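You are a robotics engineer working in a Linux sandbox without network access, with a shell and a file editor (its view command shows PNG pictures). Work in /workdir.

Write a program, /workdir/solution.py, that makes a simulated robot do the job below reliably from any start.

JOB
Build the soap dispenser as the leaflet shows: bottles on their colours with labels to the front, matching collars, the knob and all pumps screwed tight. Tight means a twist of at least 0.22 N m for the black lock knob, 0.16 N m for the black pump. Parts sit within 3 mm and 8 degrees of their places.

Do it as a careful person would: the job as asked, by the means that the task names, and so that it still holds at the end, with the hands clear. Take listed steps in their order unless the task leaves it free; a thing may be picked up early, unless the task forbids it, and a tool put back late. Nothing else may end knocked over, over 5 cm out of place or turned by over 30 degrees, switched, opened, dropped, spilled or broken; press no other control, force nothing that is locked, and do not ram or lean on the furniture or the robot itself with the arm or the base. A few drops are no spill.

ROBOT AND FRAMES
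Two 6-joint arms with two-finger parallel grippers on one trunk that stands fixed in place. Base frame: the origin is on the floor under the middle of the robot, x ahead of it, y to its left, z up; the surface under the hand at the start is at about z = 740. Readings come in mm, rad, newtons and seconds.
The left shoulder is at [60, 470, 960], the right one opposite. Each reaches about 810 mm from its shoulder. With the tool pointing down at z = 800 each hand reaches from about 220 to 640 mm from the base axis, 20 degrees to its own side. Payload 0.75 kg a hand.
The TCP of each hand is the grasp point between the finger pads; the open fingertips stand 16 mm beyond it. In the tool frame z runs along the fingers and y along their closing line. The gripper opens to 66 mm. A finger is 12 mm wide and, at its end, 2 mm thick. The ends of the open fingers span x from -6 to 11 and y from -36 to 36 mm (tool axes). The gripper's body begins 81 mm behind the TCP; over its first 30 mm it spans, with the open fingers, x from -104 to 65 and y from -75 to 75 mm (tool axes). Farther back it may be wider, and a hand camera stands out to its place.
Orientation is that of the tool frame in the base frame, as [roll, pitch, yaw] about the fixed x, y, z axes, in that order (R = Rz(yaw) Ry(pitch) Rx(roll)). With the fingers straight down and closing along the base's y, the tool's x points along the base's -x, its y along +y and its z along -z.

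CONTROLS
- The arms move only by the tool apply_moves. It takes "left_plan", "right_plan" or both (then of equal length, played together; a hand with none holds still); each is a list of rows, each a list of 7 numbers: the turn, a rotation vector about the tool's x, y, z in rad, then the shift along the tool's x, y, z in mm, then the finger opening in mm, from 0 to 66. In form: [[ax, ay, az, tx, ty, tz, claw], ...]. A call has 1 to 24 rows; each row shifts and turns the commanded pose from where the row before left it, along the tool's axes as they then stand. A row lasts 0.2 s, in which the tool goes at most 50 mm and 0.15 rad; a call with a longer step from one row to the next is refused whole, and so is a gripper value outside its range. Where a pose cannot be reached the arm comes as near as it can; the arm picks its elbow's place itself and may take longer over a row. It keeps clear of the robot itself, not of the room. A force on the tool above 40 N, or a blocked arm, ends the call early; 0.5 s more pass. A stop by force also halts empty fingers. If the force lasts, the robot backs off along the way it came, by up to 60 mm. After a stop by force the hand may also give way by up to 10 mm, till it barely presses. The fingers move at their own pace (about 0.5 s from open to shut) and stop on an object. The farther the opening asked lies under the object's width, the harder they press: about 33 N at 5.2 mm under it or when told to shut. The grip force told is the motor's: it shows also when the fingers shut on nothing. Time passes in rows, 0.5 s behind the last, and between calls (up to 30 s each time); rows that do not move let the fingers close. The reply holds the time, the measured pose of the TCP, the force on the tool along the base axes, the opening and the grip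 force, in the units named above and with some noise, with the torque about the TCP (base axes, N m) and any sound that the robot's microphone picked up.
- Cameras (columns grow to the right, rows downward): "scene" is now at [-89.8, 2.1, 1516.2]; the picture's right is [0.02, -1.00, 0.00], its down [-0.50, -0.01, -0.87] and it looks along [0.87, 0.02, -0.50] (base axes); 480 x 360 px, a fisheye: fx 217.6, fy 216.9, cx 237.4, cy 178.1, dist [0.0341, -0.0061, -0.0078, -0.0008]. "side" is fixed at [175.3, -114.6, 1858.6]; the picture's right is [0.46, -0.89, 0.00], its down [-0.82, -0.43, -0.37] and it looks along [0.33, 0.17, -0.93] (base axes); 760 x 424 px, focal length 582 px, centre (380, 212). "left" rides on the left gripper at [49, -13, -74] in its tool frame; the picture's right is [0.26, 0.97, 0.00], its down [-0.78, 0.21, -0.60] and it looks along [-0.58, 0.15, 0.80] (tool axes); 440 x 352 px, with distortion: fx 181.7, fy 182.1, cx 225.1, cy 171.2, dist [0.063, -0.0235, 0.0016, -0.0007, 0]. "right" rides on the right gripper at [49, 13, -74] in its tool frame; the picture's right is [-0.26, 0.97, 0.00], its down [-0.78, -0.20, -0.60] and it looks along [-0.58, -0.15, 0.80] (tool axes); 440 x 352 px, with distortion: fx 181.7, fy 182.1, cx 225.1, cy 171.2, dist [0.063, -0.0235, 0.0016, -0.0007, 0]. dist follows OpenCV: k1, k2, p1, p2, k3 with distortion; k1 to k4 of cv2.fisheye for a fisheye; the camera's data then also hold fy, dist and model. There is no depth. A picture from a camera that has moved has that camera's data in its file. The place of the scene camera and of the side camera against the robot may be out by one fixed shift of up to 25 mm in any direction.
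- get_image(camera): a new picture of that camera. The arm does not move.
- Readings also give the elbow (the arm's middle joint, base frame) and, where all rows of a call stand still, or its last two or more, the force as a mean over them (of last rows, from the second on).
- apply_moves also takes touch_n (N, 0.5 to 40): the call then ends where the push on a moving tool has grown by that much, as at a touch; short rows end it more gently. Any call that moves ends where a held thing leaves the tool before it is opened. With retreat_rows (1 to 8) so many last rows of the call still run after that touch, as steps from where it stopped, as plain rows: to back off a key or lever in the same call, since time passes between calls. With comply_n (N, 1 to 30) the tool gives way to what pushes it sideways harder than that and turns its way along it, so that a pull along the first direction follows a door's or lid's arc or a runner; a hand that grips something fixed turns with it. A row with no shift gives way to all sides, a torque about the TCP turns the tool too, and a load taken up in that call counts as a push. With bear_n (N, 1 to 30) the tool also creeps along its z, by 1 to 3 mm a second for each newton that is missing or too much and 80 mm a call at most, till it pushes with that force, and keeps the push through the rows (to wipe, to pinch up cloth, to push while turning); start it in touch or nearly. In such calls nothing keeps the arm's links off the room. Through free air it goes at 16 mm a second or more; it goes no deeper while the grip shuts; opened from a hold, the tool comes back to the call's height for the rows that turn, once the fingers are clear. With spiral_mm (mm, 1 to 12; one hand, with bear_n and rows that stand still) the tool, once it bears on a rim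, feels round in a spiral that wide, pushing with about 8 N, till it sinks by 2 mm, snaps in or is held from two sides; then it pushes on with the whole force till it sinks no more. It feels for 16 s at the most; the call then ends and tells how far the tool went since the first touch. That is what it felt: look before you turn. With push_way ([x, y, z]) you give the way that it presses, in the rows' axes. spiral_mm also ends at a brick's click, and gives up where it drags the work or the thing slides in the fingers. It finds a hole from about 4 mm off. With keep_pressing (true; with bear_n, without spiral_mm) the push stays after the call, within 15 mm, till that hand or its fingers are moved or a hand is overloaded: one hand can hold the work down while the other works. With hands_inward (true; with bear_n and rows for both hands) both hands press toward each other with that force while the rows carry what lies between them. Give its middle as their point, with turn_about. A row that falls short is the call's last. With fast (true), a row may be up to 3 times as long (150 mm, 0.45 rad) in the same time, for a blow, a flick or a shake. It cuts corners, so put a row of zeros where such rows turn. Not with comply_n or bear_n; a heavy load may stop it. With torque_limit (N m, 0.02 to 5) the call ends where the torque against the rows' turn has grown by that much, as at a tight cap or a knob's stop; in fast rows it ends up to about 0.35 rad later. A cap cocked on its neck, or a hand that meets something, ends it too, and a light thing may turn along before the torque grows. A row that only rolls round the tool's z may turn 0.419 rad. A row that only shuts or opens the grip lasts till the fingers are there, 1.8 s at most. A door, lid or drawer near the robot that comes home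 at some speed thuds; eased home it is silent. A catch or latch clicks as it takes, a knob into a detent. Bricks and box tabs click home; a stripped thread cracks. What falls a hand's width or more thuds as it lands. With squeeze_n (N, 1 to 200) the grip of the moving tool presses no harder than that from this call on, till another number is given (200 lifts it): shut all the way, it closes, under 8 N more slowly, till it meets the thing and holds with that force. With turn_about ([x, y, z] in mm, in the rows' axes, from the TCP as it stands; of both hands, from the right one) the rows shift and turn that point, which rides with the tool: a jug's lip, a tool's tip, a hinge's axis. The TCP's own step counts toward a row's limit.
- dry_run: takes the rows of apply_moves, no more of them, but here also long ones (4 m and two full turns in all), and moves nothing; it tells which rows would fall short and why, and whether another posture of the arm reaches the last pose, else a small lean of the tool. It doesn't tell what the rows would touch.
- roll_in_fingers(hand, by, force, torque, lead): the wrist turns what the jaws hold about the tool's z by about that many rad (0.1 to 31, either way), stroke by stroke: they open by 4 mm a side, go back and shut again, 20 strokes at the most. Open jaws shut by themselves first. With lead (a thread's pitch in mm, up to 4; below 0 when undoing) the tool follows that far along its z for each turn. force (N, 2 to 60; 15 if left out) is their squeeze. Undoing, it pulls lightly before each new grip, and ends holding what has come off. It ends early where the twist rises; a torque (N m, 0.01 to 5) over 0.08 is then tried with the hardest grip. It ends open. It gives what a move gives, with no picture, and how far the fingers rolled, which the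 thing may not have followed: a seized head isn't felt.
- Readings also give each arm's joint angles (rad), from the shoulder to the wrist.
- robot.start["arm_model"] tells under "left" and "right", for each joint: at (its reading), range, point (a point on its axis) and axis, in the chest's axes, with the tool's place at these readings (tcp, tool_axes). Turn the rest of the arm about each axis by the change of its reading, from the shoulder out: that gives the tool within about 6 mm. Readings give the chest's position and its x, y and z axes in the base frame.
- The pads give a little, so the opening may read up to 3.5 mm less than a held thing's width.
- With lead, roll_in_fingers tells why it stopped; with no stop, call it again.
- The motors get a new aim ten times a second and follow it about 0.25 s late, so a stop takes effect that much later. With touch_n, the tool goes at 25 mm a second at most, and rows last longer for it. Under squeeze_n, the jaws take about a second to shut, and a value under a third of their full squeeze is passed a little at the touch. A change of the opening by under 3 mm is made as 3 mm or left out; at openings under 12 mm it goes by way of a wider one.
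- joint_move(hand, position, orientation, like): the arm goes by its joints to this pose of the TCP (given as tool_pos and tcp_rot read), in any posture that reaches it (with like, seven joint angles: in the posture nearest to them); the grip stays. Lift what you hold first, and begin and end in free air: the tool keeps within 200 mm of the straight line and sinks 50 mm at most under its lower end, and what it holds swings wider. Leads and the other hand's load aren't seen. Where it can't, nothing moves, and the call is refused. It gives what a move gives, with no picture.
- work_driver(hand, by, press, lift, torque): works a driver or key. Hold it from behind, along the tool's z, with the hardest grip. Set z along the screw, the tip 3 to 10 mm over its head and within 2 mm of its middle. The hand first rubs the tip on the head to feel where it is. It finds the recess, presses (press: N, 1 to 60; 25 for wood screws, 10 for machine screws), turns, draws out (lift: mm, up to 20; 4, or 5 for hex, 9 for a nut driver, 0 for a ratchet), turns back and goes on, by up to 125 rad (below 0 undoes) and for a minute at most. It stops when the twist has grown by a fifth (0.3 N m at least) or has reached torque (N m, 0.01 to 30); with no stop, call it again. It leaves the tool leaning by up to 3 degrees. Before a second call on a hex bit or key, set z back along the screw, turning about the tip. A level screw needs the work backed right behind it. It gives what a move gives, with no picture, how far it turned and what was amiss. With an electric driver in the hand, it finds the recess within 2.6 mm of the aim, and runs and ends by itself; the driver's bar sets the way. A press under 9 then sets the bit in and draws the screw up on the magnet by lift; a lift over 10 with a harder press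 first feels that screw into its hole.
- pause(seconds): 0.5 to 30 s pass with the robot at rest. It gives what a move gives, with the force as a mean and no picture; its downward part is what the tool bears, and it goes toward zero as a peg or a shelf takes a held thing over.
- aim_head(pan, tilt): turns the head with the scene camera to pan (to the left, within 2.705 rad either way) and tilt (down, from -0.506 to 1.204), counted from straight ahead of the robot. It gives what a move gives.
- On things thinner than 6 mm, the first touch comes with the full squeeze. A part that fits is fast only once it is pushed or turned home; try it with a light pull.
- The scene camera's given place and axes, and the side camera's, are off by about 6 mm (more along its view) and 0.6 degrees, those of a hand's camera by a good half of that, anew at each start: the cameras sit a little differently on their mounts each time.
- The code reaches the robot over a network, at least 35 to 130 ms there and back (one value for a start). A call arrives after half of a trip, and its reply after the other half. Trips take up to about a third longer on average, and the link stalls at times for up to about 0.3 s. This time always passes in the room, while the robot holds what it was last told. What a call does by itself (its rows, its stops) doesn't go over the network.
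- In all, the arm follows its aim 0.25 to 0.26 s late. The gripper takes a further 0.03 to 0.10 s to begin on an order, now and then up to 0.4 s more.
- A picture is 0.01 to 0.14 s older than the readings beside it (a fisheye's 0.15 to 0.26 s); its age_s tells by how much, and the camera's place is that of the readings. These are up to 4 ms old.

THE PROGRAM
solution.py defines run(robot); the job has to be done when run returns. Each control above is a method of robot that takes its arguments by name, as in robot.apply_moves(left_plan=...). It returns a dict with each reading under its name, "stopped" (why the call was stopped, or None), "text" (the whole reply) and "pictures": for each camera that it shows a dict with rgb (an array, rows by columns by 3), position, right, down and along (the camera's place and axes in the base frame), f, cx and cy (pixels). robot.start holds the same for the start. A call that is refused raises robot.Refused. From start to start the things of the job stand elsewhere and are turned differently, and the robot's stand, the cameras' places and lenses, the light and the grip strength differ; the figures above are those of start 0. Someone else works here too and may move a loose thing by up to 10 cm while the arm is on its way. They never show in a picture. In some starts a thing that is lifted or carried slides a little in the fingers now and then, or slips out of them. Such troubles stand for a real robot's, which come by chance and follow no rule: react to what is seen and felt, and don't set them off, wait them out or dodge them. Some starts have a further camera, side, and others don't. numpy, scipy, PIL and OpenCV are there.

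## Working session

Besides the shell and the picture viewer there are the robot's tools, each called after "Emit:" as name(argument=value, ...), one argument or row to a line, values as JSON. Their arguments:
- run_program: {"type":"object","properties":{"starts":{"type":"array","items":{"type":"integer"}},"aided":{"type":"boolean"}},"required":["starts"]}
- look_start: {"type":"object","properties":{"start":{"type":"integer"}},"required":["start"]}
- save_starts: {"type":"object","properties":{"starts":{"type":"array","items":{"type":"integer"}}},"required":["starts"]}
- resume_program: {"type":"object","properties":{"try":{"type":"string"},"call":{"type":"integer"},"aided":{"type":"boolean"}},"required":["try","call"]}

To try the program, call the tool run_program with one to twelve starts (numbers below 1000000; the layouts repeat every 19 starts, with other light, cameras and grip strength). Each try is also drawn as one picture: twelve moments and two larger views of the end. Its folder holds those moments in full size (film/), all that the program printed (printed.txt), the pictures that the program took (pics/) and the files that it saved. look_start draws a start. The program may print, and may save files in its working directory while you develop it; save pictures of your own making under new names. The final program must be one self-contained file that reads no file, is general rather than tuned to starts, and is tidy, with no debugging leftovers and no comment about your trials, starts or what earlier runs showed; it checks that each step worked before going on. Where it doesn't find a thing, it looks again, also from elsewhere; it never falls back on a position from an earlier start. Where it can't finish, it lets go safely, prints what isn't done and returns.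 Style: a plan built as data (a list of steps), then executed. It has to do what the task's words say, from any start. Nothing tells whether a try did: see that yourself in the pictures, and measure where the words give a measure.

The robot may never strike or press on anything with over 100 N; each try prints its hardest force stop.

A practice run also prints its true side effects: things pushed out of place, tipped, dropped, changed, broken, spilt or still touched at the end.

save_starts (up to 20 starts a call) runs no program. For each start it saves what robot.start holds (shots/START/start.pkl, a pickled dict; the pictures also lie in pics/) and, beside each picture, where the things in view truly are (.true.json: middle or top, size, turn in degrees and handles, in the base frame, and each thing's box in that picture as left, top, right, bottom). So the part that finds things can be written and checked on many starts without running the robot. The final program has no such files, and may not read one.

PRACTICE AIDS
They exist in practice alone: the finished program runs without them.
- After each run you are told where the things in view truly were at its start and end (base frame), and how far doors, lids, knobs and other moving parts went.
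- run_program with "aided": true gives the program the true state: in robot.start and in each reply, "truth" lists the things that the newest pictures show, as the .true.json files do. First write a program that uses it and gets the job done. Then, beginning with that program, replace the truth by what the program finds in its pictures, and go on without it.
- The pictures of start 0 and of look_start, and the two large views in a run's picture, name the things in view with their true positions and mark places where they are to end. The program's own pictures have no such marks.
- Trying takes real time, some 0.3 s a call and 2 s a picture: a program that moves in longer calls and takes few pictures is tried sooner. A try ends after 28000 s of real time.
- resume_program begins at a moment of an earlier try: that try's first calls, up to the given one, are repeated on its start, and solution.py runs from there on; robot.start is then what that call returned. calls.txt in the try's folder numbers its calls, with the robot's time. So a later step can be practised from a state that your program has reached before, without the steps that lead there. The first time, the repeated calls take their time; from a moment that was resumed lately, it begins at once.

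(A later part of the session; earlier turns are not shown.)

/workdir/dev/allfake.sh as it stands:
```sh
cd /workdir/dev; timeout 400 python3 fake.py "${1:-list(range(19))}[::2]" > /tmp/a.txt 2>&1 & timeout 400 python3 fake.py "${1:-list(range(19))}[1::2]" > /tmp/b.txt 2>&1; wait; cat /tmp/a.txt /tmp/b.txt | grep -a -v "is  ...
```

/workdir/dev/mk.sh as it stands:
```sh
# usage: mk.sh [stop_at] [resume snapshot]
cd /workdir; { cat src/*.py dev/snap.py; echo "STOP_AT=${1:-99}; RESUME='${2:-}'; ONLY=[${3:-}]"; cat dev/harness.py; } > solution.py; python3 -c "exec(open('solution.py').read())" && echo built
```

```bash
cd /workdir; ls; wc -l src/*.py; bash dev/mk.sh; (time bash dev/allfake.sh > /tmp/f.txt) 2>&1 | tail -3; grep -c "is built" /tmp/a.txt /tmp/b.txt
```

```text
dev
pics
runs
shots
solution.py
src
start0
   184 src/10_math.py
   223 src/20_motion.py
   189 src/30_shapes.py
   133 src/40_belief.py
   315 src/50_vision.py
   206 src/55_search.py
   243 src/60_planning.py
   177 src/70_cell.py
   403 src/80_steps.py
    85 src/90_run.py
  2158 total
built
real	3m14.159s
user	5m45.223s
sys	0m6.855s
/tmp/a.txt:10
/tmp/b.txt:9
```

Emit:
run_program(
  starts=[304,308,312,313,316,318,321,322,305,306,307,309],
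)

```text
start 304: the program ran to its end; ended at 1391 s after 965 calls; force stops 0; side effects: none; picture: runs/037_start304/film.png
truly, at the start (base frame, mm): dispenser stand middle [512.0, 19.0, 804.0], turned 83.0 degrees; orange shampoo bottle middle [556.0, 390.0, 803.0], turned -86.0 degrees; green conditioner bottle middle [493.0, 213.0, 803.0], turned -87.0 degrees; blue shower gel bottle middle [641.0, 324.0, 803.0], turned 127.0 degrees; lock plate middle [358.0, 0.0, 756.0], turned -94.0 degrees; orange collar middle [388.0, 288.0, 744.0], turned -49.0 degrees; green collar middle [317.0, 329.0, 744.0], turned -71.0 degrees; blue collar middle [317.0, 204.0, 744.0], turned 24.0 degrees; black lock knob middle [404.0, -207.0, 749.0], turned -93.0 degrees; black pump middle [511.0, -213.0, 754.0], turned -90.0 degrees; black pump middle [526.0, -326.0, 823.0], turned -76.0 degrees; black pump middle [557.0, -442.0, 758.0], turned -105.0 degrees; oak plate rest middle [337.0, 2.0, 747.0], turned -94.0 degrees
truly, at the end (base frame, mm): dispenser stand middle [511.0, 19.0, 804.0], turned 82.0 degrees; orange shampoo bottle middle [516.0, -67.0, 814.0], turned 80.0 degrees; green conditioner bottle middle [528.0, 16.0, 814.0], turned 82.0 degrees; blue shower gel bottle middle [540.0, 100.0, 814.0], turned 82.0 degrees; lock plate middle [507.0, 20.0, 852.0], turned 81.0 degrees; orange collar middle [516.0, -67.0, 859.0], turned 124.0 degrees; green collar middle [527.0, 17.0, 859.0], turned 15.0 degrees; blue collar middle [540.0, 101.0, 859.0], turned 73.0 degrees; black lock knob middle [472.0, 25.0, 863.0], turned -15.0 degrees; black pump middle [535.0, 21.0, 838.0], turned 124.0 degrees; black pump middle [532.0, 97.0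, 838.0], turned -68.0 degrees; black pump middle [525.0, -66.0, 838.0], turned 95.0 degrees
While trying to set the lock knob on the post: the knob is not as it was seen.
While trying to set a pump into the orange bottle: the fingers missed the pump.
While trying to screw the pump of the orange bottle tight: the fingers did not get round the pump.
While trying to screw the pump of the orange bottle tight: the fingers did not get round the pump.
While trying to screw the pump of the orange bottle tight: the fingers did not get round the pump.
The dispenser is built.

start 308: the program ran to its end; ended at 875 s after 582 calls; force stops 0; side effects: none; picture: runs/037_start308/film.png
truly, at the start (base frame, mm): dispenser stand middle [407.0, -18.0, 804.0], turned -85.0 degrees; orange shampoo bottle middle [326.0, 457.0, 803.0], turned -117.0 degrees; green conditioner bottle middle [448.0, 218.0, 803.0], turned -73.0 degrees; blue shower gel bottle middle [528.0, 333.0, 803.0], turned 129.0 degrees; lock plate middle [212.0, -8.0, 756.0], turned -87.0 degrees; orange collar middle [233.0, 296.0, 744.0], turned -79.0 degrees; green collar middle [378.0, 307.0, 744.0], turned -65.0 degrees; blue collar middle [275.0, 221.0, 744.0], turned -116.0 degrees; black lock knob middle [300.0, -201.0, 749.0], turned -97.0 degrees; black pump middle [411.0, -274.0, 823.0], turned -100.0 degrees; black pump middle [411.0, -348.0, 823.0], turned -84.0 degrees; black pump middle [411.0, -422.0, 823.0], turned -76.0 degrees; oak plate rest middle [190.0, -9.0, 747.0], turned -87.0 degrees; leaflet middle [619.0, -77.0, 873.0], turned -87.0 degrees; oak pump rack middle [419.0, -347.0, 794.0], turned -90.0 degrees
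truly, at the end (base frame, mm): dispenser stand middle [413.0, -14.0, 804.0], turned -84.0 degrees; orange shampoo bottle middle [388.0, 69.0, 814.0], turned -85.0 degrees; green conditioner bottle middle [396.0, -16.0, 814.0], turned -86.0 degrees; blue shower gel bottle middle [404.0, -101.0, 814.0], turned -86.0 degrees; lock plate middle [417.0, -15.0, 852.0], turned -84.0 degrees; orange collar middle [388.0, 68.0, 859.0], turned 17.0 degrees; green collar middle [396.0, -16.0, 859.0], turned 59.0 degrees; blue collar middle [404.0, -101.0, 858.0], turned -73.0 degrees; black lock knob middle [452.0, -10.0, 863.0], turned -45.0 degrees; black pump middle [391.0, -23.0, 838.0], turned -36.0 degrees; black pump middle [387.0, 77.0, 838.0], turned -173.0 degrees; black pump middle [408.0, -109.0, 838.0], turned 29.0 degrees; oak pump rack middle [422.0, -348.0, 794.0], turned -89.0 degrees
The dispenser is built.

start 312: the program ran to its end; ended at 814 s after 540 calls; force stops 0; side effects: none; picture: runs/037_start312/film.png
truly, at the start (base frame, mm): dispenser stand middle [389.0, -99.0, 804.0], turned -87.0 degrees; orange shampoo bottle middle [519.0, 372.0, 803.0], turned -111.0 degrees; green conditioner bottle middle [448.0, 175.0, 803.0], turned -134.0 degrees; blue shower gel bottle middle [460.0, 270.0, 803.0], turned -113.0 degrees; lock plate middle [246.0, -94.0, 756.0], turned -92.0 degrees; orange collar middle [235.0, 245.0, 744.0], turned -95.0 degrees; green collar middle [340.0, 280.0, 744.0], turned -81.0 degrees; blue collar middle [356.0, 132.0, 744.0], turned -90.0 degrees; black lock knob middle [342.0, -300.0, 749.0], turned -76.0 degrees; black pump middle [458.0, -277.0, 749.0], turned -125.0 degrees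; black pump middle [446.0, -397.0, 823.0], turned -81.0 degrees; black pump middle [450.0, -470.0, 823.0], turned -73.0 degrees; oak plate rest middle [225.0, -93.0, 747.0], turned -92.0 degrees; leaflet middle [684.0, -1.0, 873.0], turned -85.0 degrees; oak pump rack middle [454.0, -396.0, 794.0], turned -87.0 degrees
truly, at the end (base frame, mm): dispenser stand middle [389.0, -99.0, 804.0], turned -87.0 degrees; orange shampoo bottle middle [368.0, -15.0, 814.0], turned -88.0 degrees; green conditioner bottle middle [371.0, -101.0, 814.0], turned -88.0 degrees; blue shower gel bottle middle [376.0, -185.0, 814.0], turned -88.0 degrees; lock plate middle [392.0, -100.0, 852.0], turned -87.0 degrees; orange collar middle [367.0, -16.0, 859.0], turned -5.0 degrees; green collar middle [371.0, -101.0, 859.0], turned 163.0 degrees; blue collar middle [375.0, -186.0, 859.0], turned -146.0 degrees; black lock knob middle [428.0, -97.0, 863.0], turned -52.0 degrees; black pump middle [370.0, -179.0, 838.0], turned -139.0 degrees; black pump middle [380.0, -104.0, 838.0], turned 71.0 degrees; black pump middle [359.0, -14.0, 838.0], turned -97.0 degrees; oak pump rack middle [455.0, -396.0, 794.0], turned -87.0 degrees
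The dispenser is built.

start 313: the program ran to its end; ended at 865 s after 587 calls; force stops 0; side effects: none; picture: runs/037_start313/film.png
truly, at the start (base frame, mm): dispenser stand middle [409.0, -41.0, 804.0], turned 102.0 degrees; orange shampoo bottle middle [375.0, 398.0, 803.0], turned -102.0 degrees; green conditioner bottle middle [523.0, 189.0, 803.0], turned -80.0 degrees; blue shower gel bottle middle [427.0, 280.0, 803.0], turned 103.0 degrees; lock plate middle [228.0, -95.0, 756.0], turned -96.0 degrees; orange collar middle [218.0, 134.0, 744.0], turned -74.0 degrees; green collar middle [319.0, 255.0, 744.0], turned -11.0 degrees; blue collar middle [292.0, 168.0, 744.0], turned -104.0 degrees; black lock knob middle [321.0, -242.0, 749.0], turned -94.0 degrees; black pump middle [431.0, -281.0, 823.0], turned -79.0 degrees; black pump middle [457.0, -350.0, 823.0], turned -63.0 degrees; black pump middle [516.0, -503.0, 754.0], turned -116.0 degrees; oak plate rest middle [207.0, -93.0, 747.0], turned -96.0 degrees; oak pump rack middle [464.0, -346.0, 794.0], turned -69.0 degrees; leaflet middle [687.0, 20.0, 873.0], turned -94.0 degrees
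truly, at the end (base frame, mm): dispenser stand middle [408.0, -40.0, 804.0], turned 102.0 degrees; orange shampoo bottle middle [442.0, -120.0, 814.0], turned 100.0 degrees; green conditioner bottle middle [425.0, -36.0, 814.0], turned 101.0 degrees; blue shower gel bottle middle [407.0, 46.0, 814.0], turned 101.0 degrees; lock plate middle [405.0, -42.0, 852.0], turned 102.0 degrees; orange collar middle [442.0, -121.0, 859.0], turned -117.0 degrees; green collar middle [425.0, -37.0, 859.0], turned 87.0 degrees; blue collar middle [407.0, 46.0, 859.0], turned -23.0 degrees; black lock knob middle [370.0, -48.0, 863.0], turned 51.0 degrees; black pump middle [421.0, -44.0, 838.0], turned -27.0 degrees; black pump middle [399.0, 48.0, 838.0], turned -101.0 degrees; black pump middle [434.0, -116.0, 838.0], turned -117.0 degrees; oak pump rack middle [464.0, -347.0, 794.0], turned -69.0 degrees
The dispenser is built.

start 316: the program ran to its end; ended at 483 s after 243 calls; force stops 0; side effects: none; picture: runs/037_start316/film.png
truly, at the start (base frame, mm): dispenser stand middle [490.0, -27.0, 804.0], turned -91.0 degrees; orange shampoo bottle middle [582.0, 419.0, 803.0], turned -86.0 degrees; green conditioner bottle middle [569.0, 165.0, 803.0], turned -122.0 degrees; blue shower gel bottle middle [520.0, 316.0, 803.0], turned -41.0 degrees; lock plate middle [324.0, 52.0, 756.0], turned -88.0 degrees; orange collar middle [319.0, 244.0, 744.0], turned -105.0 degrees; green collar middle [285.0, 340.0, 744.0], turned -86.0 degrees; blue collar middle [429.0, 220.0, 744.0], turned 78.0 degrees; black lock knob middle [304.0, -136.0, 749.0], turned -16.0 degrees; black pump middle [637.0, -264.0, 823.0], turned -127.0 degrees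; black pump middle [603.0, -331.0, 823.0], turned -111.0 degrees; black pump middle [531.0, -460.0, 754.0], turned -131.0 degrees; oak plate rest middle [303.0, 51.0, 747.0], turned -88.0 degrees
truly, at the end (base frame, mm): dispenser stand middle [490.0, -27.0, 804.0], turned -91.0 degrees; orange shampoo bottle middle [475.0, 59.0, 813.0], turned -92.0 degrees; green conditioner bottle middle [473.0, -27.0, 813.0], turned -93.0 degrees; blue shower gel bottle middle [470.0, -112.0, 813.0], turned -93.0 degrees; lock plate middle [362.0, 58.0, 751.0], turned -93.0 degrees; orange collar middle [319.0, 244.0, 744.0], turned -105.0 degrees; green collar middle [285.0, 340.0, 744.0], turned -86.0 degrees; blue collar middle [429.0, 220.0, 744.0], turned 78.0 degrees; black lock knob middle [304.0, -136.0, 749.0], turned -16.0 degrees; black pump middle [637.0, -264.0, 823.0], turned -127.0 degrees; black pump middle [603.0, -331.0, 823.0], turned -111.0 degrees; black pump middle [531.0, -460.0, 754.0], turned -131.0 degrees
While trying to lay the lock plate over the necks: the right arm was stopped on its way.
While trying to lay the lock plate over the necks: no hand can get at the plate.
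While trying to lay the lock plate over the necks: no hand can get at the plate.
While trying to lay the lock plate over the necks: no hand can get at the plate.
While trying to lay the lock plate over the necks: no hand can get at the plate.
While trying to lay the lock plate over the necks: no hand can get at the plate.
While trying to lay the lock plate over the necks: no hand can get at the plate.
While trying to lay the lock plate over the necks: no hand can get at the plate.
While trying to lay the lock plate over the necks: no hand can get at the plate.
While trying to lay the lock plate over the necks: no hand can get at the plate.
Giving up: it was not possible to lay the lock plate over the necks. Not done: lay the lock plate over the necks; set the lock knob on the post; screw the lock knob tight; put the blue collar on its bottle; put the green collar on its bottle; put the orange collar on its bottle; set a pump into the orange bottle; screw the pump of the orange bottle tight; set a pump into the green bottle; screw the pump of the green bottle tight; set a pump into the blue bottle; screw the pump of the blue bottle tight

start 318: the program ran to its end; ended at 1460 s after 1210 calls; force stops 0; side effects: none; picture: runs/037_start318/film.png
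truly, at the start (base frame, mm): dispenser stand middle [512.0, -39.0, 804.0], turned -86.0 degrees; orange shampoo bottle middle [460.0, 448.0, 803.0], turned -89.0 degrees; green conditioner bottle middle [540.0, 214.0, 803.0], turned -94.0 degrees; blue shower gel bottle middle [597.0, 318.0, 803.0], turned -55.0 degrees; lock plate middle [308.0, -11.0, 756.0], turned -95.0 degrees; orange collar middle [505.0, 289.0, 744.0], turned -68.0 degrees; green collar middle [310.0, 282.0, 744.0], turned -128.0 degrees; blue collar middle [414.0, 228.0, 744.0], turned -41.0 degrees; black lock knob middle [365.0, -245.0, 749.0], turned -63.0 degrees; black pump middle [502.0, -274.0, 823.0], turned -113.0 degrees; black pump middle [485.0, -347.0, 823.0], turned -97.0 degrees; black pump middle [474.0, -487.0, 754.0], turned 44.0 degrees; oak plate rest middle [287.0, -9.0, 747.0], turned -95.0 degrees; oak pump rack middle [493.0, -348.0, 794.0], turned -103.0 degrees
truly, at the end (base frame, mm): dispenser stand middle [516.0, -39.0, 804.0], turned -87.0 degrees; orange shampoo bottle middle [495.0, 44.0, 814.0], turned -87.0 degrees; green conditioner bottle middle [499.0, -40.0, 814.0], turned -88.0 degrees; blue shower gel bottle middle [504.0, -125.0, 814.0], turned -88.0 degrees; lock plate middle [520.0, -40.0, 852.0], turned -87.0 degrees; orange collar middle [494.0, 44.0, 859.0], turned -23.0 degrees; green collar middle [499.0, -40.0, 859.0], turned -129.0 degrees; blue collar middle [504.0, -125.0, 859.0], turned 109.0 degrees; black lock knob middle [555.0, -37.0, 863.0], turned 17.0 degrees; black pump middle [498.0, -32.0, 838.0], turned -172.0 degrees; black pump middle [488.0, 49.0, 838.0], turned -125.0 degrees; black pump middle [510.0, -119.0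, 838.0], turned 132.0 degrees; oak pump rack middle [493.0, -348.0, 794.0], turned -103.0 degrees
While trying to lay the lock plate over the necks: the plate does not go all the way down.
While trying to put the green collar on its bottle: the green collar does not go all the way down.
While trying to put the orange collar on its bottle: the orange collar is not as it was seen.
The dispenser is built.

start 321: the program ran to its end; ended at 1756 s after 1551 calls; force stops 0; side effects: none; picture: runs/037_start321/film.png
truly, at the start (base frame, mm): dispenser stand middle [538.0, -5.0, 804.0], turned -96.0 degrees; orange shampoo bottle middle [662.0, 314.0, 803.0], turned 70.0 degrees; green conditioner bottle middle [609.0, 211.0, 803.0], turned -110.0 degrees; blue shower gel bottle middle [505.0, 201.0, 803.0], turned -85.0 degrees; lock plate middle [368.0, 20.0, 756.0], turned -84.0 degrees; orange collar middle [404.0, 303.0, 744.0], turned -84.0 degrees; green collar middle [312.0, 268.0, 744.0], turned -119.0 degrees; blue collar middle [399.0, 188.0, 744.0], turned -43.0 degrees; black lock knob middle [411.0, -156.0, 749.0], turned -173.0 degrees; black pump middle [502.0, -224.0, 823.0], turned -95.0 degrees; black pump middle [508.0, -299.0, 823.0], turned -79.0 degrees; black pump middle [536.0, -473.0, 754.0], turned -114.0 degrees; oak plate rest middle [346.0, 18.0, 747.0], turned -84.0 degrees; oak pump rack middle [517.0, -297.0, 794.0], turned -85.0 degrees
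truly, at the end (base frame, mm): dispenser stand middle [531.0, -5.0, 804.0], turned -93.0 degrees; orange shampoo bottle middle [520.0, 80.0, 814.0], turned -94.0 degrees; green conditioner bottle middle [514.0, -5.0, 814.0], turned -95.0 degrees; blue shower gel bottle middle [509.0, -89.0, 814.0], turned -95.0 degrees; lock plate middle [536.0, -7.0, 852.0], turned -93.0 degrees; orange collar middle [519.0, 79.0, 859.0], turned -155.0 degrees; green collar middle [514.0, -5.0, 859.0], turned -34.0 degrees; blue collar middle [509.0, -89.0, 859.0], turned 126.0 degrees; black lock knob middle [570.0, -8.0, 863.0], turned -123.0 degrees; black pump middle [516.0, 4.0, 838.0], turned 168.0 degrees; black pump middle [513.0, 85.0, 838.0], turned -124.0 degrees; black pump middle [515.0, -83.0, 838.0], turned 138.0 degrees
The dispenser is built.

start 322: the program ran to its end; ended at 1408 s after 1010 calls; force stops 0; side effects: none; picture: runs/037_start322/film.png
truly, at the start (base frame, mm): dispenser stand middle [519.0, -20.0, 804.0], turned 70.0 degrees; orange shampoo bottle middle [554.0, 443.0, 803.0], turned -113.0 degrees; green conditioner bottle middle [496.0, 233.0, 803.0], turned -87.0 degrees; blue shower gel bottle middle [620.0, 340.0, 803.0], turned -65.0 degrees; lock plate middle [330.0, 1.0, 756.0], turned -90.0 degrees; orange collar middle [299.0, 193.0, 744.0], turned 156.0 degrees; green collar middle [472.0, 340.0, 744.0], turned -127.0 degrees; blue collar middle [399.0, 222.0, 744.0], turned -121.0 degrees; black lock knob middle [346.0, -210.0, 749.0], turned 103.0 degrees; black pump middle [634.0, -253.0, 823.0], turned -119.0 degrees; black pump middle [610.0, -324.0, 823.0], turned -103.0 degrees; black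 pump middle [573.0, -459.0, 754.0], turned -103.0 degrees; oak plate rest middle [309.0, 1.0, 747.0], turned -90.0 degrees; oak pump rack middle [618.0, -326.0, 794.0], turned -109.0 degrees
truly, at the end (base frame, mm): dispenser stand middle [514.0, -22.0, 804.0], turned 71.0 degrees; orange shampoo bottle middle [502.0, -107.0, 814.0], turned 71.0 degrees; green conditioner bottle middle [530.0, -28.0, 814.0], turned 71.0 degrees; blue shower gel bottle middle [558.0, 52.0, 814.0], turned 70.0 degrees; lock plate middle [509.0, -20.0, 852.0], turned 70.0 degrees; orange collar middle [502.0, -107.0, 859.0], turned 12.0 degrees; green collar middle [530.0, -28.0, 859.0], turned -80.0 degrees; blue collar middle [559.0, 52.0, 859.0], turned -21.0 degrees; black lock knob middle [477.0, -9.0, 863.0], turned -172.0 degrees; black pump middle [524.0, -21.0, 838.0], turned -136.0 degrees; black pump middle [566.0, 57.0, 838.0], turned 122.0 degrees; black pump middle [510.0, -104.0, 838.0], turned 111.0 degrees
While trying to screw the pump of the green bottle tight: the fingers missed the pump.
While trying to screw the pump of the green bottle tight: the fingers missed the pump.
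The dispenser is built.

start 305: the program ran to its end; ended at 972 s after 672 calls; force stops 0; side effects: none; picture: runs/037_start305/film.png
truly, at the start (base frame, mm): dispenser stand middle [455.0, -144.0, 804.0], turned 83.0 degrees; orange shampoo bottle middle [494.0, 279.0, 803.0], turned -72.0 degrees; green conditioner bottle middle [474.0, 45.0, 803.0], turned -118.0 degrees; blue shower gel bottle middle [452.0, 187.0, 803.0], turned -90.0 degrees; lock plate middle [276.0, -158.0, 756.0], turned -93.0 degrees; orange collar middle [262.0, 117.0, 744.0], turned -96.0 degrees; green collar middle [327.0, 193.0, 744.0], turned -77.0 degrees; blue collar middle [267.0, 45.0, 744.0], turned 134.0 degrees; black lock knob middle [341.0, -369.0, 749.0], turned 110.0 degrees; black pump middle [581.0, -410.0, 823.0], turned -110.0 degrees; black pump middle [568.0, -484.0, 823.0], turned -94.0 degrees; black pump middle [535.0, -632.0, 754.0], turned -116.0 degrees; oak plate rest middle [254.0, -157.0, 747.0], turned -93.0 degrees; leaflet middle [726.0, -40.0, 873.0], turned -108.0 degrees
truly, at the end (base frame, mm): dispenser stand middle [449.0, -143.0, 804.0], turned 85.0 degrees; orange shampoo bottle middle [458.0, -229.0, 814.0], turned 84.0 degrees; green conditioner bottle middle [466.0, -145.0, 814.0], turned 84.0 degrees; blue shower gel bottle middle [473.0, -60.0, 814.0], turned 84.0 degrees; lock plate middle [444.0, -142.0, 852.0], turned 85.0 degrees; orange collar middle [458.0, -229.0, 859.0], turned -123.0 degrees; green collar middle [465.0, -145.0, 859.0], turned -125.0 degrees; blue collar middle [474.0, -59.0, 859.0], turned 91.0 degrees; black lock knob middle [410.0, -139.0, 863.0], turned -89.0 degrees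; black pump middle [457.0, -148.0, 838.0], turned -70.0 degrees; black pump middle [466.0, -64.0, 838.0], turned -57.0 degrees; black pump middle [451.0, -223.0, 838.0], turned -134.0 degrees; oak pump rack middle [578.0, -485.0, 794.0], turned -100.0 degrees
The dispenser is built.

start 306: the program ran to its end; ended at 838 s after 559 calls; force stops 0; side effects: none; picture: runs/037_start306/film.png
truly, at the start (base frame, mm): dispenser stand middle [407.0, -165.0, 804.0], turned -96.0 degrees; orange shampoo bottle middle [370.0, 242.0, 803.0], turned -69.0 degrees; green conditioner bottle middle [376.0, 20.0, 803.0], turned -70.0 degrees; blue shower gel bottle middle [460.0, 55.0, 803.0], turned -63.0 degrees; lock plate middle [242.0, -213.0, 756.0], turned -86.0 degrees; orange collar middle [215.0, 14.0, 744.0], turned -139.0 degrees; green collar middle [235.0, 174.0, 744.0], turned -109.0 degrees; blue collar middle [287.0, 16.0, 744.0], turned -56.0 degrees; black lock knob middle [326.0, -472.0, 749.0], turned -111.0 degrees; black pump middle [435.0, -421.0, 823.0], turned -114.0 degrees; black pump middle [418.0, -494.0, 823.0], turned -98.0 degrees; black pump middle [401.0, -565.0, 823.0], turned -90.0 degrees; oak pump rack middle [426.0, -495.0, 794.0], turned -104.0 degrees; oak plate rest middle [220.0, -215.0, 747.0], turned -86.0 degrees; leaflet middle [654.0, -109.0, 873.0], turned -84.0 degrees
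truly, at the end (base frame, mm): dispenser stand middle [406.0, -166.0, 804.0], turned -96.0 degrees; orange shampoo bottle middle [398.0, -80.0, 814.0], turned -97.0 degrees; green conditioner bottle middle [389.0, -164.0, 814.0], turned -97.0 degrees; blue shower gel bottle middle [380.0, -249.0, 814.0], turned -98.0 degrees; lock plate middle [411.0, -165.0, 852.0], turned -96.0 degrees; orange collar middle [398.0, -79.0, 859.0], turned 125.0 degrees; green collar middle [389.0, -164.0, 859.0], turned -80.0 degrees; blue collar middle [381.0, -248.0, 859.0], turned 84.0 degrees; black lock knob middle [444.0, -170.0, 863.0], turned -97.0 degrees; black pump middle [372.0, -246.0, 838.0], turned -105.0 degrees; black pump middle [405.0, -75.0, 838.0], turned 120.0 degrees; black pump middle [381.0, -160.0, 838.0], turned -118.0 degrees; oak pump rack middle [425.0, -495.0, 794.0], turned -103.0 degrees
The dispenser is built.

start 307: the program ran to its end; ended at 954 s after 632 calls; force stops 0; side effects: none; picture: runs/037_start307/film.png
truly, at the start (base frame, mm): dispenser stand middle [475.0, -101.0, 804.0], turned -106.0 degrees; orange shampoo bottle middle [454.0, 327.0, 803.0], turned -95.0 degrees; green conditioner bottle middle [528.0, 91.0, 803.0], turned -128.0 degrees; blue shower gel bottle middle [449.0, 224.0, 803.0], turned -79.0 degrees; lock plate middle [288.0, -45.0, 756.0], turned -71.0 degrees; orange collar middle [321.0, 194.0, 744.0], turned -116.0 degrees; green collar middle [334.0, 288.0, 744.0], turned -135.0 degrees; blue collar middle [411.0, 139.0, 744.0], turned -83.0 degrees; black lock knob middle [368.0, -330.0, 749.0], turned -161.0 degrees; black pump middle [522.0, -363.0, 823.0], turned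 -110.0 degrees; black pump middle [509.0, -436.0, 823.0], turned -94.0 degrees; black pump middle [483.0, -552.0, 754.0], turned 6.0 degrees; oak plate rest middle [267.0, -52.0, 747.0], turned -71.0 degrees; oak pump rack middle [518.0, -437.0, 794.0], turned -100.0 degrees; leaflet middle [713.0, 4.0, 873.0], turned -91.0 degrees
truly, at the end (base frame, mm): dispenser stand middle [470.0, -101.0, 804.0], turned -103.0 degrees; orange shampoo bottle middle [472.0, -15.0, 814.0], turned -104.0 degrees; green conditioner bottle middle [454.0, -97.0, 814.0], turned -104.0 degrees; blue shower gel bottle middle [435.0, -180.0, 814.0], turned -104.0 degrees; lock plate middle [475.0, -101.0, 852.0], turned -102.0 degrees; orange collar middle [472.0, -15.0, 859.0], turned -3.0 degrees; green collar middle [453.0, -97.0, 859.0], turned -59.0 degrees; blue collar middle [435.0, -179.0, 859.0], turned -66.0 degrees; black lock knob middle [508.0, -110.0, 863.0], turned -53.0 degrees; black pump middle [464.0, -18.0, 838.0], turned -65.0 degrees; black pump middle [459.0, -90.0, 838.0], turned 141.0 degrees; black pump middle [427.0, -176.0, 838.0], turned -111.0 degrees; oak pump rack middle [520.0, -436.0, 794.0], turned -100.0 degrees
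While trying to set a pump into the orange bottle: the pump is not as it was seen.
The dispenser is built.

start 309: the program ran to its end; ended at 799 s after 562 calls; force stops 0; side effects: none; picture: runs/037_start309/film.png
truly, at the start (base frame, mm): dispenser stand middle [443.0, -40.0, 804.0], turned -99.0 degrees; orange shampoo bottle middle [435.0, 316.0, 803.0], turned -90.0 degrees; green conditioner bottle middle [496.0, 149.0, 803.0], turned -96.0 degrees; blue shower gel bottle middle [541.0, 297.0, 803.0], turned -161.0 degrees; lock plate middle [279.0, -54.0, 756.0], turned -80.0 degrees; orange collar middle [280.0, 238.0, 744.0], turned -89.0 degrees; green collar middle [340.0, 311.0, 744.0], turned -59.0 degrees; blue collar middle [340.0, 137.0, 744.0], turned -96.0 degrees; black lock knob middle [297.0, -276.0, 749.0], turned 171.0 degrees; black pump middle [553.0, -316.0, 823.0], turned -109.0 degrees; black pump middle [540.0, -390.0, 823.0], turned -93.0 degrees; black pump middle [523.0, -535.0, 754.0], turned 40.0 degrees; oak plate rest middle [258.0, -58.0, 747.0], turned -80.0 degrees; leaflet middle [692.0, -12.0, 873.0], turned -97.0 degrees; oak pump rack middle [549.0, -390.0, 794.0], turned -99.0 degrees
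truly, at the end (base frame, mm): dispenser stand middle [442.0, -40.0, 804.0], turned -99.0 degrees; orange shampoo bottle middle [440.0, 46.0, 814.0], turned -101.0 degrees; green conditioner bottle middle [426.0, -38.0, 814.0], turned -101.0 degrees; blue shower gel bottle middle [411.0, -122.0, 814.0], turned -100.0 degrees; lock plate middle [446.0, -42.0, 852.0], turned -99.0 degrees; orange collar middle [440.0, 46.0, 859.0], turned 109.0 degrees; green collar middle [425.0, -38.0, 859.0], turned -10.0 degrees; blue collar middle [411.0, -122.0, 859.0], turned -76.0 degrees; black lock knob middle [481.0, -47.0, 863.0], turned -126.0 degrees; black pump middle [435.0, 39.0, 838.0], turned -31.0 degrees; black pump middle [417.0, -39.0, 838.0], turned -81.0 degrees; black pump middle [403.0, -123.0, 838.0], turned -79.0 degrees; oak pump rack middle [549.0, -390.0, 794.0], turned -99.0 degrees
The dispenser is built.
```

```bash
cd /workdir; cat src/10_math.py src/20_motion.py
```

```text
"""Builds the soap dispenser: bottles, lock plate, lock knob, collars and pumps, in the leaflet's order.

Shape models are fitted to the hand cameras' pictures. One belief holds the places of the things together with the joint
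offsets of both arms, so every look also calibrates the hand that is about to act. The job is a list of steps (build_plan);
each step is repeated till it finds its own result in the pictures or the readings.
"""
import contextlib
import copy
from collections import namedtuple

import cv2
import numpy as np
from scipy.spatial.transform import Rotation

# ---------------------------------------------------------------- geometry

UP = np.array([0.0, 0.0, 1.0])
SIDE = {"left": -1, "right": 1}
UPPER_ARM, FOREARM, HAND = np.array([60.0, 0.0, 300.0]), 300.0, 199.7
JOINT_LOW = np.array([-2.9, -1.7, 0.33, -2.3, 0.22, -2.92])
JOINT_HIGH = np.array([2.9, 1.16, 2.90, 2.3, 2.10, 2.92])


class Trouble(Exception):
    """A step did not come off as planned."""


class NoWay(Trouble):
    """No plan was found, and nothing has moved."""


class Impasse(Exception):
    """The job cannot go on."""


def rx(a):
    c, s = np.cos(a), np.sin(a)
    return np.array([[1.0, 0, 0], [0, c, -s], [0, s, c]])


def ry(a):
    c, s = np.cos(a), np.sin(a)
    return np.array([[c, 0, s], [0, 1.0, 0], [-s, 0, c]])


def rz(a):
    c, s = np.cos(a), np.sin(a)
    return np.array([[c, -s, 0], [s, c, 0], [0, 0, 1.0]])


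def turned(vector):
    return cv2.Rodrigues(np.asarray(vector, float))[0]


def turn_of(R):
    return Rotation.from_matrix(R).as_rotvec()


def wrap(a):
    return (a + np.pi) % (2 * np.pi) - np.pi


def norm(v):
    return np.linalg.norm(v, axis=-1)


def unit(v):
    v = np.asarray(v, float)
    return v / (norm(v)[..., None] + 1e-12)


def frame(R=None, p=(0, 0, 0)):
    T = np.eye(4)
    if R is not None:
        T[:3, :3] = R
    T[:3, 3] = p
    return T


def inverse(T):
    return frame(T[:3, :3].T, -T[:3, :3].T @ T[:3, 3])


def apply(T, points):
    return np.asarray(points, float) @ T[:3, :3].T + T[:3, 3]


def apply_each(poses, points):
    return points @ np.swapaxes(poses[..., :3, :3], -1, -2) + poses[..., None, :3, 3]


def shifted(T, by):
    T = T.copy()
    T[..., :3, 3] += by
    return T


def lifted(T, by):
    return shifted(T, UP * by)


def backed(T, by):
    """A tool pose drawn back along the fingers."""
    return shifted(T, -by * T[..., :3, 2])


def spun(T, centre, angle):
    """A pose turned about the upright axis through centre."""
    return frame(rz(angle), centre - rz(angle) @ centre) @ T


def apart(A, B):
    """The distance and the angle between two poses."""
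    return norm(A[:3, 3] - B[:3, 3]), norm(turn_of(A[:3, :3].T @ B[:3, :3]))


def nudge(v):
    """The frame of a small turn v[:3] and shift v[3:]."""
    return frame(turned(v[:3]), v[3:])


def between(A, B, share):
    R = A[:3, :3] @ turned(share * turn_of(A[:3, :3].T @ B[:3, :3]))
    return frame(R, A[:3, 3] + share * (B[:3, 3] - A[:3, 3]))


def heading(T):
    return np.arctan2(T[1, 0], T[0, 0])


def upright(T):
    return T[2, 2] > 0.8


def pointing(yaw, lean=0.0):
    """Tool axes: the fingers point down, leaning toward the direction yaw, where the camera looks."""
    return rz(yaw) @ ry(np.pi - lean)


def shoulder(side):
    return np.array([60.0, -470.0 * SIDE[side], 960.0])


def arm_frames(side, q):
    """The elbow, the tool's frame, and the axis of each joint with a point on it."""
    s, base = SIDE[side], shoulder(side)
    R1 = rz(s * q[0])
    R2 = R1 @ ry(q[1])
    elbow = base + R2 @ UPPER_ARM
    R3 = R2 @ ry(q[2])
    wrist = elbow + FOREARM * R3[:, 2]
    R4 = R3 @ rz(s * q[3])
    R6 = R4 @ ry(q[4]) @ rz(s * q[5])
    axes = np.array([s * UP, R1[:, 1], R1[:, 1], s * R3[:, 2], R4[:, 1], s * R6[:, 2]])
    return frame(R6, wrist + HAND * R6[:, 2]), axes, np.array([base, base, elbow, wrist, wrist, wrist])


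def forward(side, q):
    return arm_frames(side, q)[0]


def joints_for(side, T):
    """Joint angles of tool poses, elbow up; a pose too far off gives a straight elbow."""
    s = SIDE[side]
    w = T[..., :3, 3] - HAND * T[..., :3, 2] - shoulder(side)
    bearing, radius = np.arctan2(w[..., 1], w[..., 0]), norm(w[..., :2])
    upper, crank = norm(UPPER_ARM), np.arctan2(UPPER_ARM[0], UPPER_ARM[2])
    bend = np.arccos(np.clip((norm(w) ** 2 - upper ** 2 - FOREARM ** 2) / (2 * upper * FOREARM), -1, 1))
    lift = np.arctan2(radius, w[..., 2]) - np.arctan2(FOREARM * np.sin(bend), upper + FOREARM * np.cos(bend))
    out = np.stack([np.cos(bearing), np.sin(bearing), 0 * bearing], -1)
    cos, sin = np.cos(lift + bend)[..., None], np.sin(lift + bend)[..., None]
    M = np.stack([cos * out - sin * UP, out @ rz(-np.pi / 2), sin * out + cos * UP], -2) @ T[..., :3, :3]
    return np.stack([s * bearing, lift - crank, bend + crank, s * np.arctan2(M[..., 1, 2], M[..., 0, 2]),
                     np.arccos(np.clip(M[..., 2, 2], -1, 1)), s * np.arctan2(M[..., 2, 1], -M[..., 2, 0])], -1)


def within_reach(side, T):
    """Tool poses, drawn toward the shoulder as far as is needed to keep the elbow bent."""
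    w = T[..., :3, 3] - HAND * T[..., :3, 2] - shoulder(side)
    return shifted(T, -unit(w) * np.maximum(norm(w) - 598, 0)[..., None])


def within_limits(q):
    return bool(np.all(q > JOINT_LOW) and np.all(q < JOINT_HIGH))
# ---------------------------------------------------------------- motion

FRICTION = np.array([3.0, 12.0, 8.0, 3.0, 3.0, 2.5]) * 1e-3
SAG = np.array([0.0, -10.0, -6.0, 0.0, 0.0, 0.0]) * 1e-3
DEAD_BAND = np.array([0.7, 0.9, 1.1, 2.0, 1.6, 2.0]) * 1e-3
OPEN = 66.0


class Link:
    """The robot's controls, keeping the newest readings."""

    def __init__(self, robot):
        self.robot, self.readings = robot, robot.start

    def call(self, control, **arguments):
        try:
            reply = getattr(self.robot, control)(**arguments)
        except self.robot.Refused as refusal:
            raise NoWay(f"the robot refused {control} ({refusal})") from refusal
        if "left_tool_pos" in reply:
            self.readings = reply
        return reply


class Arm:
    """One arm. Poses are true ones: the readings, corrected by the joint offsets that the pictures give."""

    def __init__(self, link, side, belief):
        self.link, self.side = link, side
        self.hand, self.camera = Calibration(belief, side, self.read_joints), Camera(belief)
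        self.camera.mount(link.readings["pictures"][side], HAND_CAMERA_DOUBT, self.hand)
        self.command, self.in_command, self.claw, self.parked, self.shunned = self.read_pose(), False, OPEN, False, []
        self.slide, self.ways, self.idle_twists = SAG + [-FRICTION, FRICTION], np.zeros(6), [0.06]

    def take_command(self):
        """At the start and after a stop the commanded pose is known but roughly; this makes the believed one the true one."""
        if not self.in_command:
            angles = Rotation.from_matrix(self.command[:3, :3]).as_euler("xyz")
            with contextlib.suppress(NoWay):
                self.link.call("joint_move", hand=self.side, position=self.command[:3, 3].tolist(), orientation=angles.tolist(),
                               like=self.reading("joint angles"))
                self.in_command = True

    def offsets(self):
        return self.hand.offsets()

    def reading(self, name):
        return self.link.readings[f"{self.side}_{name}"]

    def read_pose(self):
        return frame(Rotation.from_euler("xyz", self.reading("tcp_rot")).as_matrix(), self.reading("tool_pos"))

    def read_joints(self):
        return joints_for(self.side, self.read_pose())

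    def joints(self):
        return self.read_joints() + self.offsets()

    def pose(self):
        return forward(self.side, self.joints())

    def width(self):
        return self.reading("grip_width")

    def lead(self):
        """How far the command of each joint is ahead of the joint."""
        return joints_for(self.side, self.command) - self.read_joints()

    def commands_for(self, path):
        """Commanded poses that take the joints along path, each led by its friction in the way it goes."""
        anchor, commands, self.ways = self.joints(), [], np.zeros(6)
        at_rest = np.clip(self.lead(), *np.array([[0.7, 0.3], [0.3, 0.7]]) @ self.slide)
        for q in path:
            going = np.abs(q - anchor) > DEAD_BAND
            self.ways, anchor = np.where(going, np.sign(q - anchor), self.ways), np.where(going, q, anchor)
            aim = anchor + np.select([self.ways < 0, self.ways > 0], self.slide, at_rest) - self.offsets()
            aim[2] = max(aim[2], 0.27)
            commands.append(forward(self.side, aim))
        return commands

    def rows_for(self, commands):
        rows, last = [], self.command
        for goal in commands:
            step = inverse(last) @ goal
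            turn = turn_of(step[:3, :3])
            if norm(step[:3, 3]) < 1e-3 and norm(turn[:2]) < 1e-5:
                count = int(abs(turn[2]) / 0.41) + 1
                rows += [[0.0, 0.0, float(turn[2]) / count, 0.0, 0.0, 0.0, self.claw]] * count
            else:
                count = int(max(norm(step[:3, 3]) / 48, norm(turn) / 0.145)) + 1
                poses = [between(last, goal, k / count) for k in range(count + 1)]
                steps = [inverse(a) @ b for a, b in zip(poses, poses[1:])]
                rows += [[*turn_of(step[:3, :3]).tolist(), *step[:3, 3].tolist(), self.claw] for step in steps]
            last = goal
        return rows

    def account(self, rows, reply):
        """Keeps track of the commanded pose after a call."""
        if reply["stopped"] or "out of reach" in reply["text"]:
            self.command, self.in_command = self.read_pose(), False
            return False
        for row in rows:
            self.command = self.command @ nudge(np.array(row[:6]))
        return True

    def send(self, rows, **options):
        """Runs rows; tells whether all of them ran."""
        for k in range(0, len(rows), 24):
            reply = self.link.call("apply_moves", **{f"{self.side}_plan": rows[k:k + 24]}, **options)
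            if not self.account(rows[k:k + 24], reply):
                return False
        return True

    def learn_friction(self, before):
        """After a move in free air: notes the lead at which each joint slid, or did not yet."""
        slid, bound = (self.read_joints() - before) * self.ways, 2.5 * FRICTION + 0.01
        lead = np.clip(self.lead(), SAG - bound, SAG + bound)
        for j in range(6):
            low, high = self.slide[:, j]
            if slid[j] > 0.06:
                change = 0.6 * (lead[j] - (high if self.ways[j] > 0 else low))
                low, high = low + change, high + change
            elif slid[j] > 2 * DEAD_BAND[j] and self.ways[j] > 0:
                low, high = low + 0.4 * (lead[j] - high), lead[j]
            elif slid[j] > 2 * DEAD_BAND[j]:
                low, high = lead[j], high + 0.4 * (lead[j] - low)
            low, high = min(low, lead[j]), max(high, lead[j])
            spare = (high - low) - np.clip(high - low, 0.6 * FRICTION[j], 4 * FRICTION[j])
            if lead[j] > (low + high) / 2:
                low += spare
            else:
                high -= spare
            self.slide[:, j] = low, high

    def follow(self, path, free=True, **options):
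        before = self.read_joints()
        done = self.send(self.rows_for(self.commands_for(path)), **options)
        if done and free:
            self.learn_friction(before)
        return done

    def line(self, goal, speed=30.0, start=None):
        """Joint path of a straight move, eased at both ends; speed in mm a row."""
        start = self.pose() if start is None else start
        step = inverse(start) @ goal
        size = max(norm(step[:3, 3]) / speed, norm(turn_of(step[:3, :3])) / min(0.11, speed / 200))
        count = int(np.ceil(1.3 * size)) + (size > 0.25)
        shares = np.arange(1, max(count, 1) + 1) / max(count, 1)
        shares = 0.4 * shares + 0.3 * (1 - np.cos(np.pi * shares))
        return [joints_for(self.side, between(start, goal, share)) for share in shares]

    def go(self, goal, speed=30.0, free=True, **options):
        return self.follow(self.line(goal, speed), free, **options)

    def level(self, point):
        return apply(self.pose(), point)[2]

    def dipped(self, q, point, level):
        """Joint angles q with the shoulder alone turned, so that a point of the tool comes to a level."""
        q = q.copy()
        for _ in range(2):
            pose, axes, points = arm_frames(self.side, q)
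            spot = apply(pose, point)
            q[1] += (level - spot[2]) / np.cross(axes[1], spot - points[1])[2]
        return q

    def dip(self, point, level, free=False, first=()):
        """Raises or lowers the hand by the shoulder alone: friction cannot bend that arc, and it presses but lightly."""
        start, count = first[-1] if first else self.joints(), int(abs(level - self.level(point)) / 4) + 1
        return self.follow([*first, *np.linspace(start, self.dipped(start, point, level), count + 1)[1:]], free)

    def trimmed(self, goal, point):
        """Joint angles from which a dip brings a point of the tool to its goal; the jerky heavy joints are left alone."""
        pose, axes, points = arm_frames(self.side, self.dipped(self.joints(), point, apply(goal, point)[2]))
        weights, light = np.array([1, 1, 0.1, 30, 30, 120]), np.array([1, 0, 0, 1, 1, 1])
        effects = np.c_[np.cross(axes, apply(pose, point) - points), axes] * weights * light[:, None]
        wanted = np.r_[apply(goal, point) - apply(pose, point), turn_of(goal[:3, :3] @ pose[:3, :3].T)] * weights
        return self.joints() + np.linalg.lstsq(effects.T, wanted, rcond=1e-3)[0]

    def miss(self, goal, point):
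        """By how far, and by what angle, a point of the tool would miss its goal in a dip."""
        pose = forward(self.side, self.dipped(self.joints(), point, apply(goal, point)[2]))
        return norm(apply(goal, point) - apply(pose, point)), apart(pose, goal)[1]

    def settle(self, goal, point, within=0.8, above=0.0, slack=2.0):
        """Small corrections in free air until a point of the tool is at its goal, or a short dip above it."""
        level = apply(goal, point)[2]
        for attempt in range(6):
            off, turn = self.miss(goal, point)
            rise = self.level(point) - level - above
            high_enough = abs(rise) < slack * (1 + 0.2 * attempt)
            if off > 5 or turn > 0.03 or abs(rise) > 12:
                path = self.line(forward(self.side, self.dipped(joints_for(self.side, goal), point, level + above)), 15.0)
            elif off > within * (1 + 0.15 * attempt) or not high_enough:
                q = self.trimmed(goal, point)
                path = [q if high_enough else self.dipped(q, point, level + above)]
            else:
                return True
            if not self.follow(path):
                break
        return False

    def reach(self, goal, depth, slack=2.0):
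        """Settles the open fingers at a grasp whose pinch lies depth beyond the TCP; tells whether they got there."""
        pinch = (0, 0, depth)
        return self.settle(goal, pinch, slack=slack) or norm(apply(goal, pinch) - apply(self.pose(), pinch)) < 6

    def grip(self, opening):
        self.claw = float(opening)
        for _ in range(3):
            if self.send([[0, 0, 0, 0, 0, 0, self.claw]]):
                break
        return self.width()

    def let_go(self, opening, retreat):
        """Takes the pressure off, opens the fingers and draws back along them."""
        self.go(self.pose(), free=False)
        self.grip(opening)
        self.go(within_reach(self.side, backed(self.pose(), retreat)), 20.0)

    def twist_about(self, centre):
        """The torque on the tool about the upright axis through centre."""
        return self.reading("moment")[2] + np.cross(self.pose()[:3, 3] - centre, self.reading("wrist_force"))[2] / 1000
```

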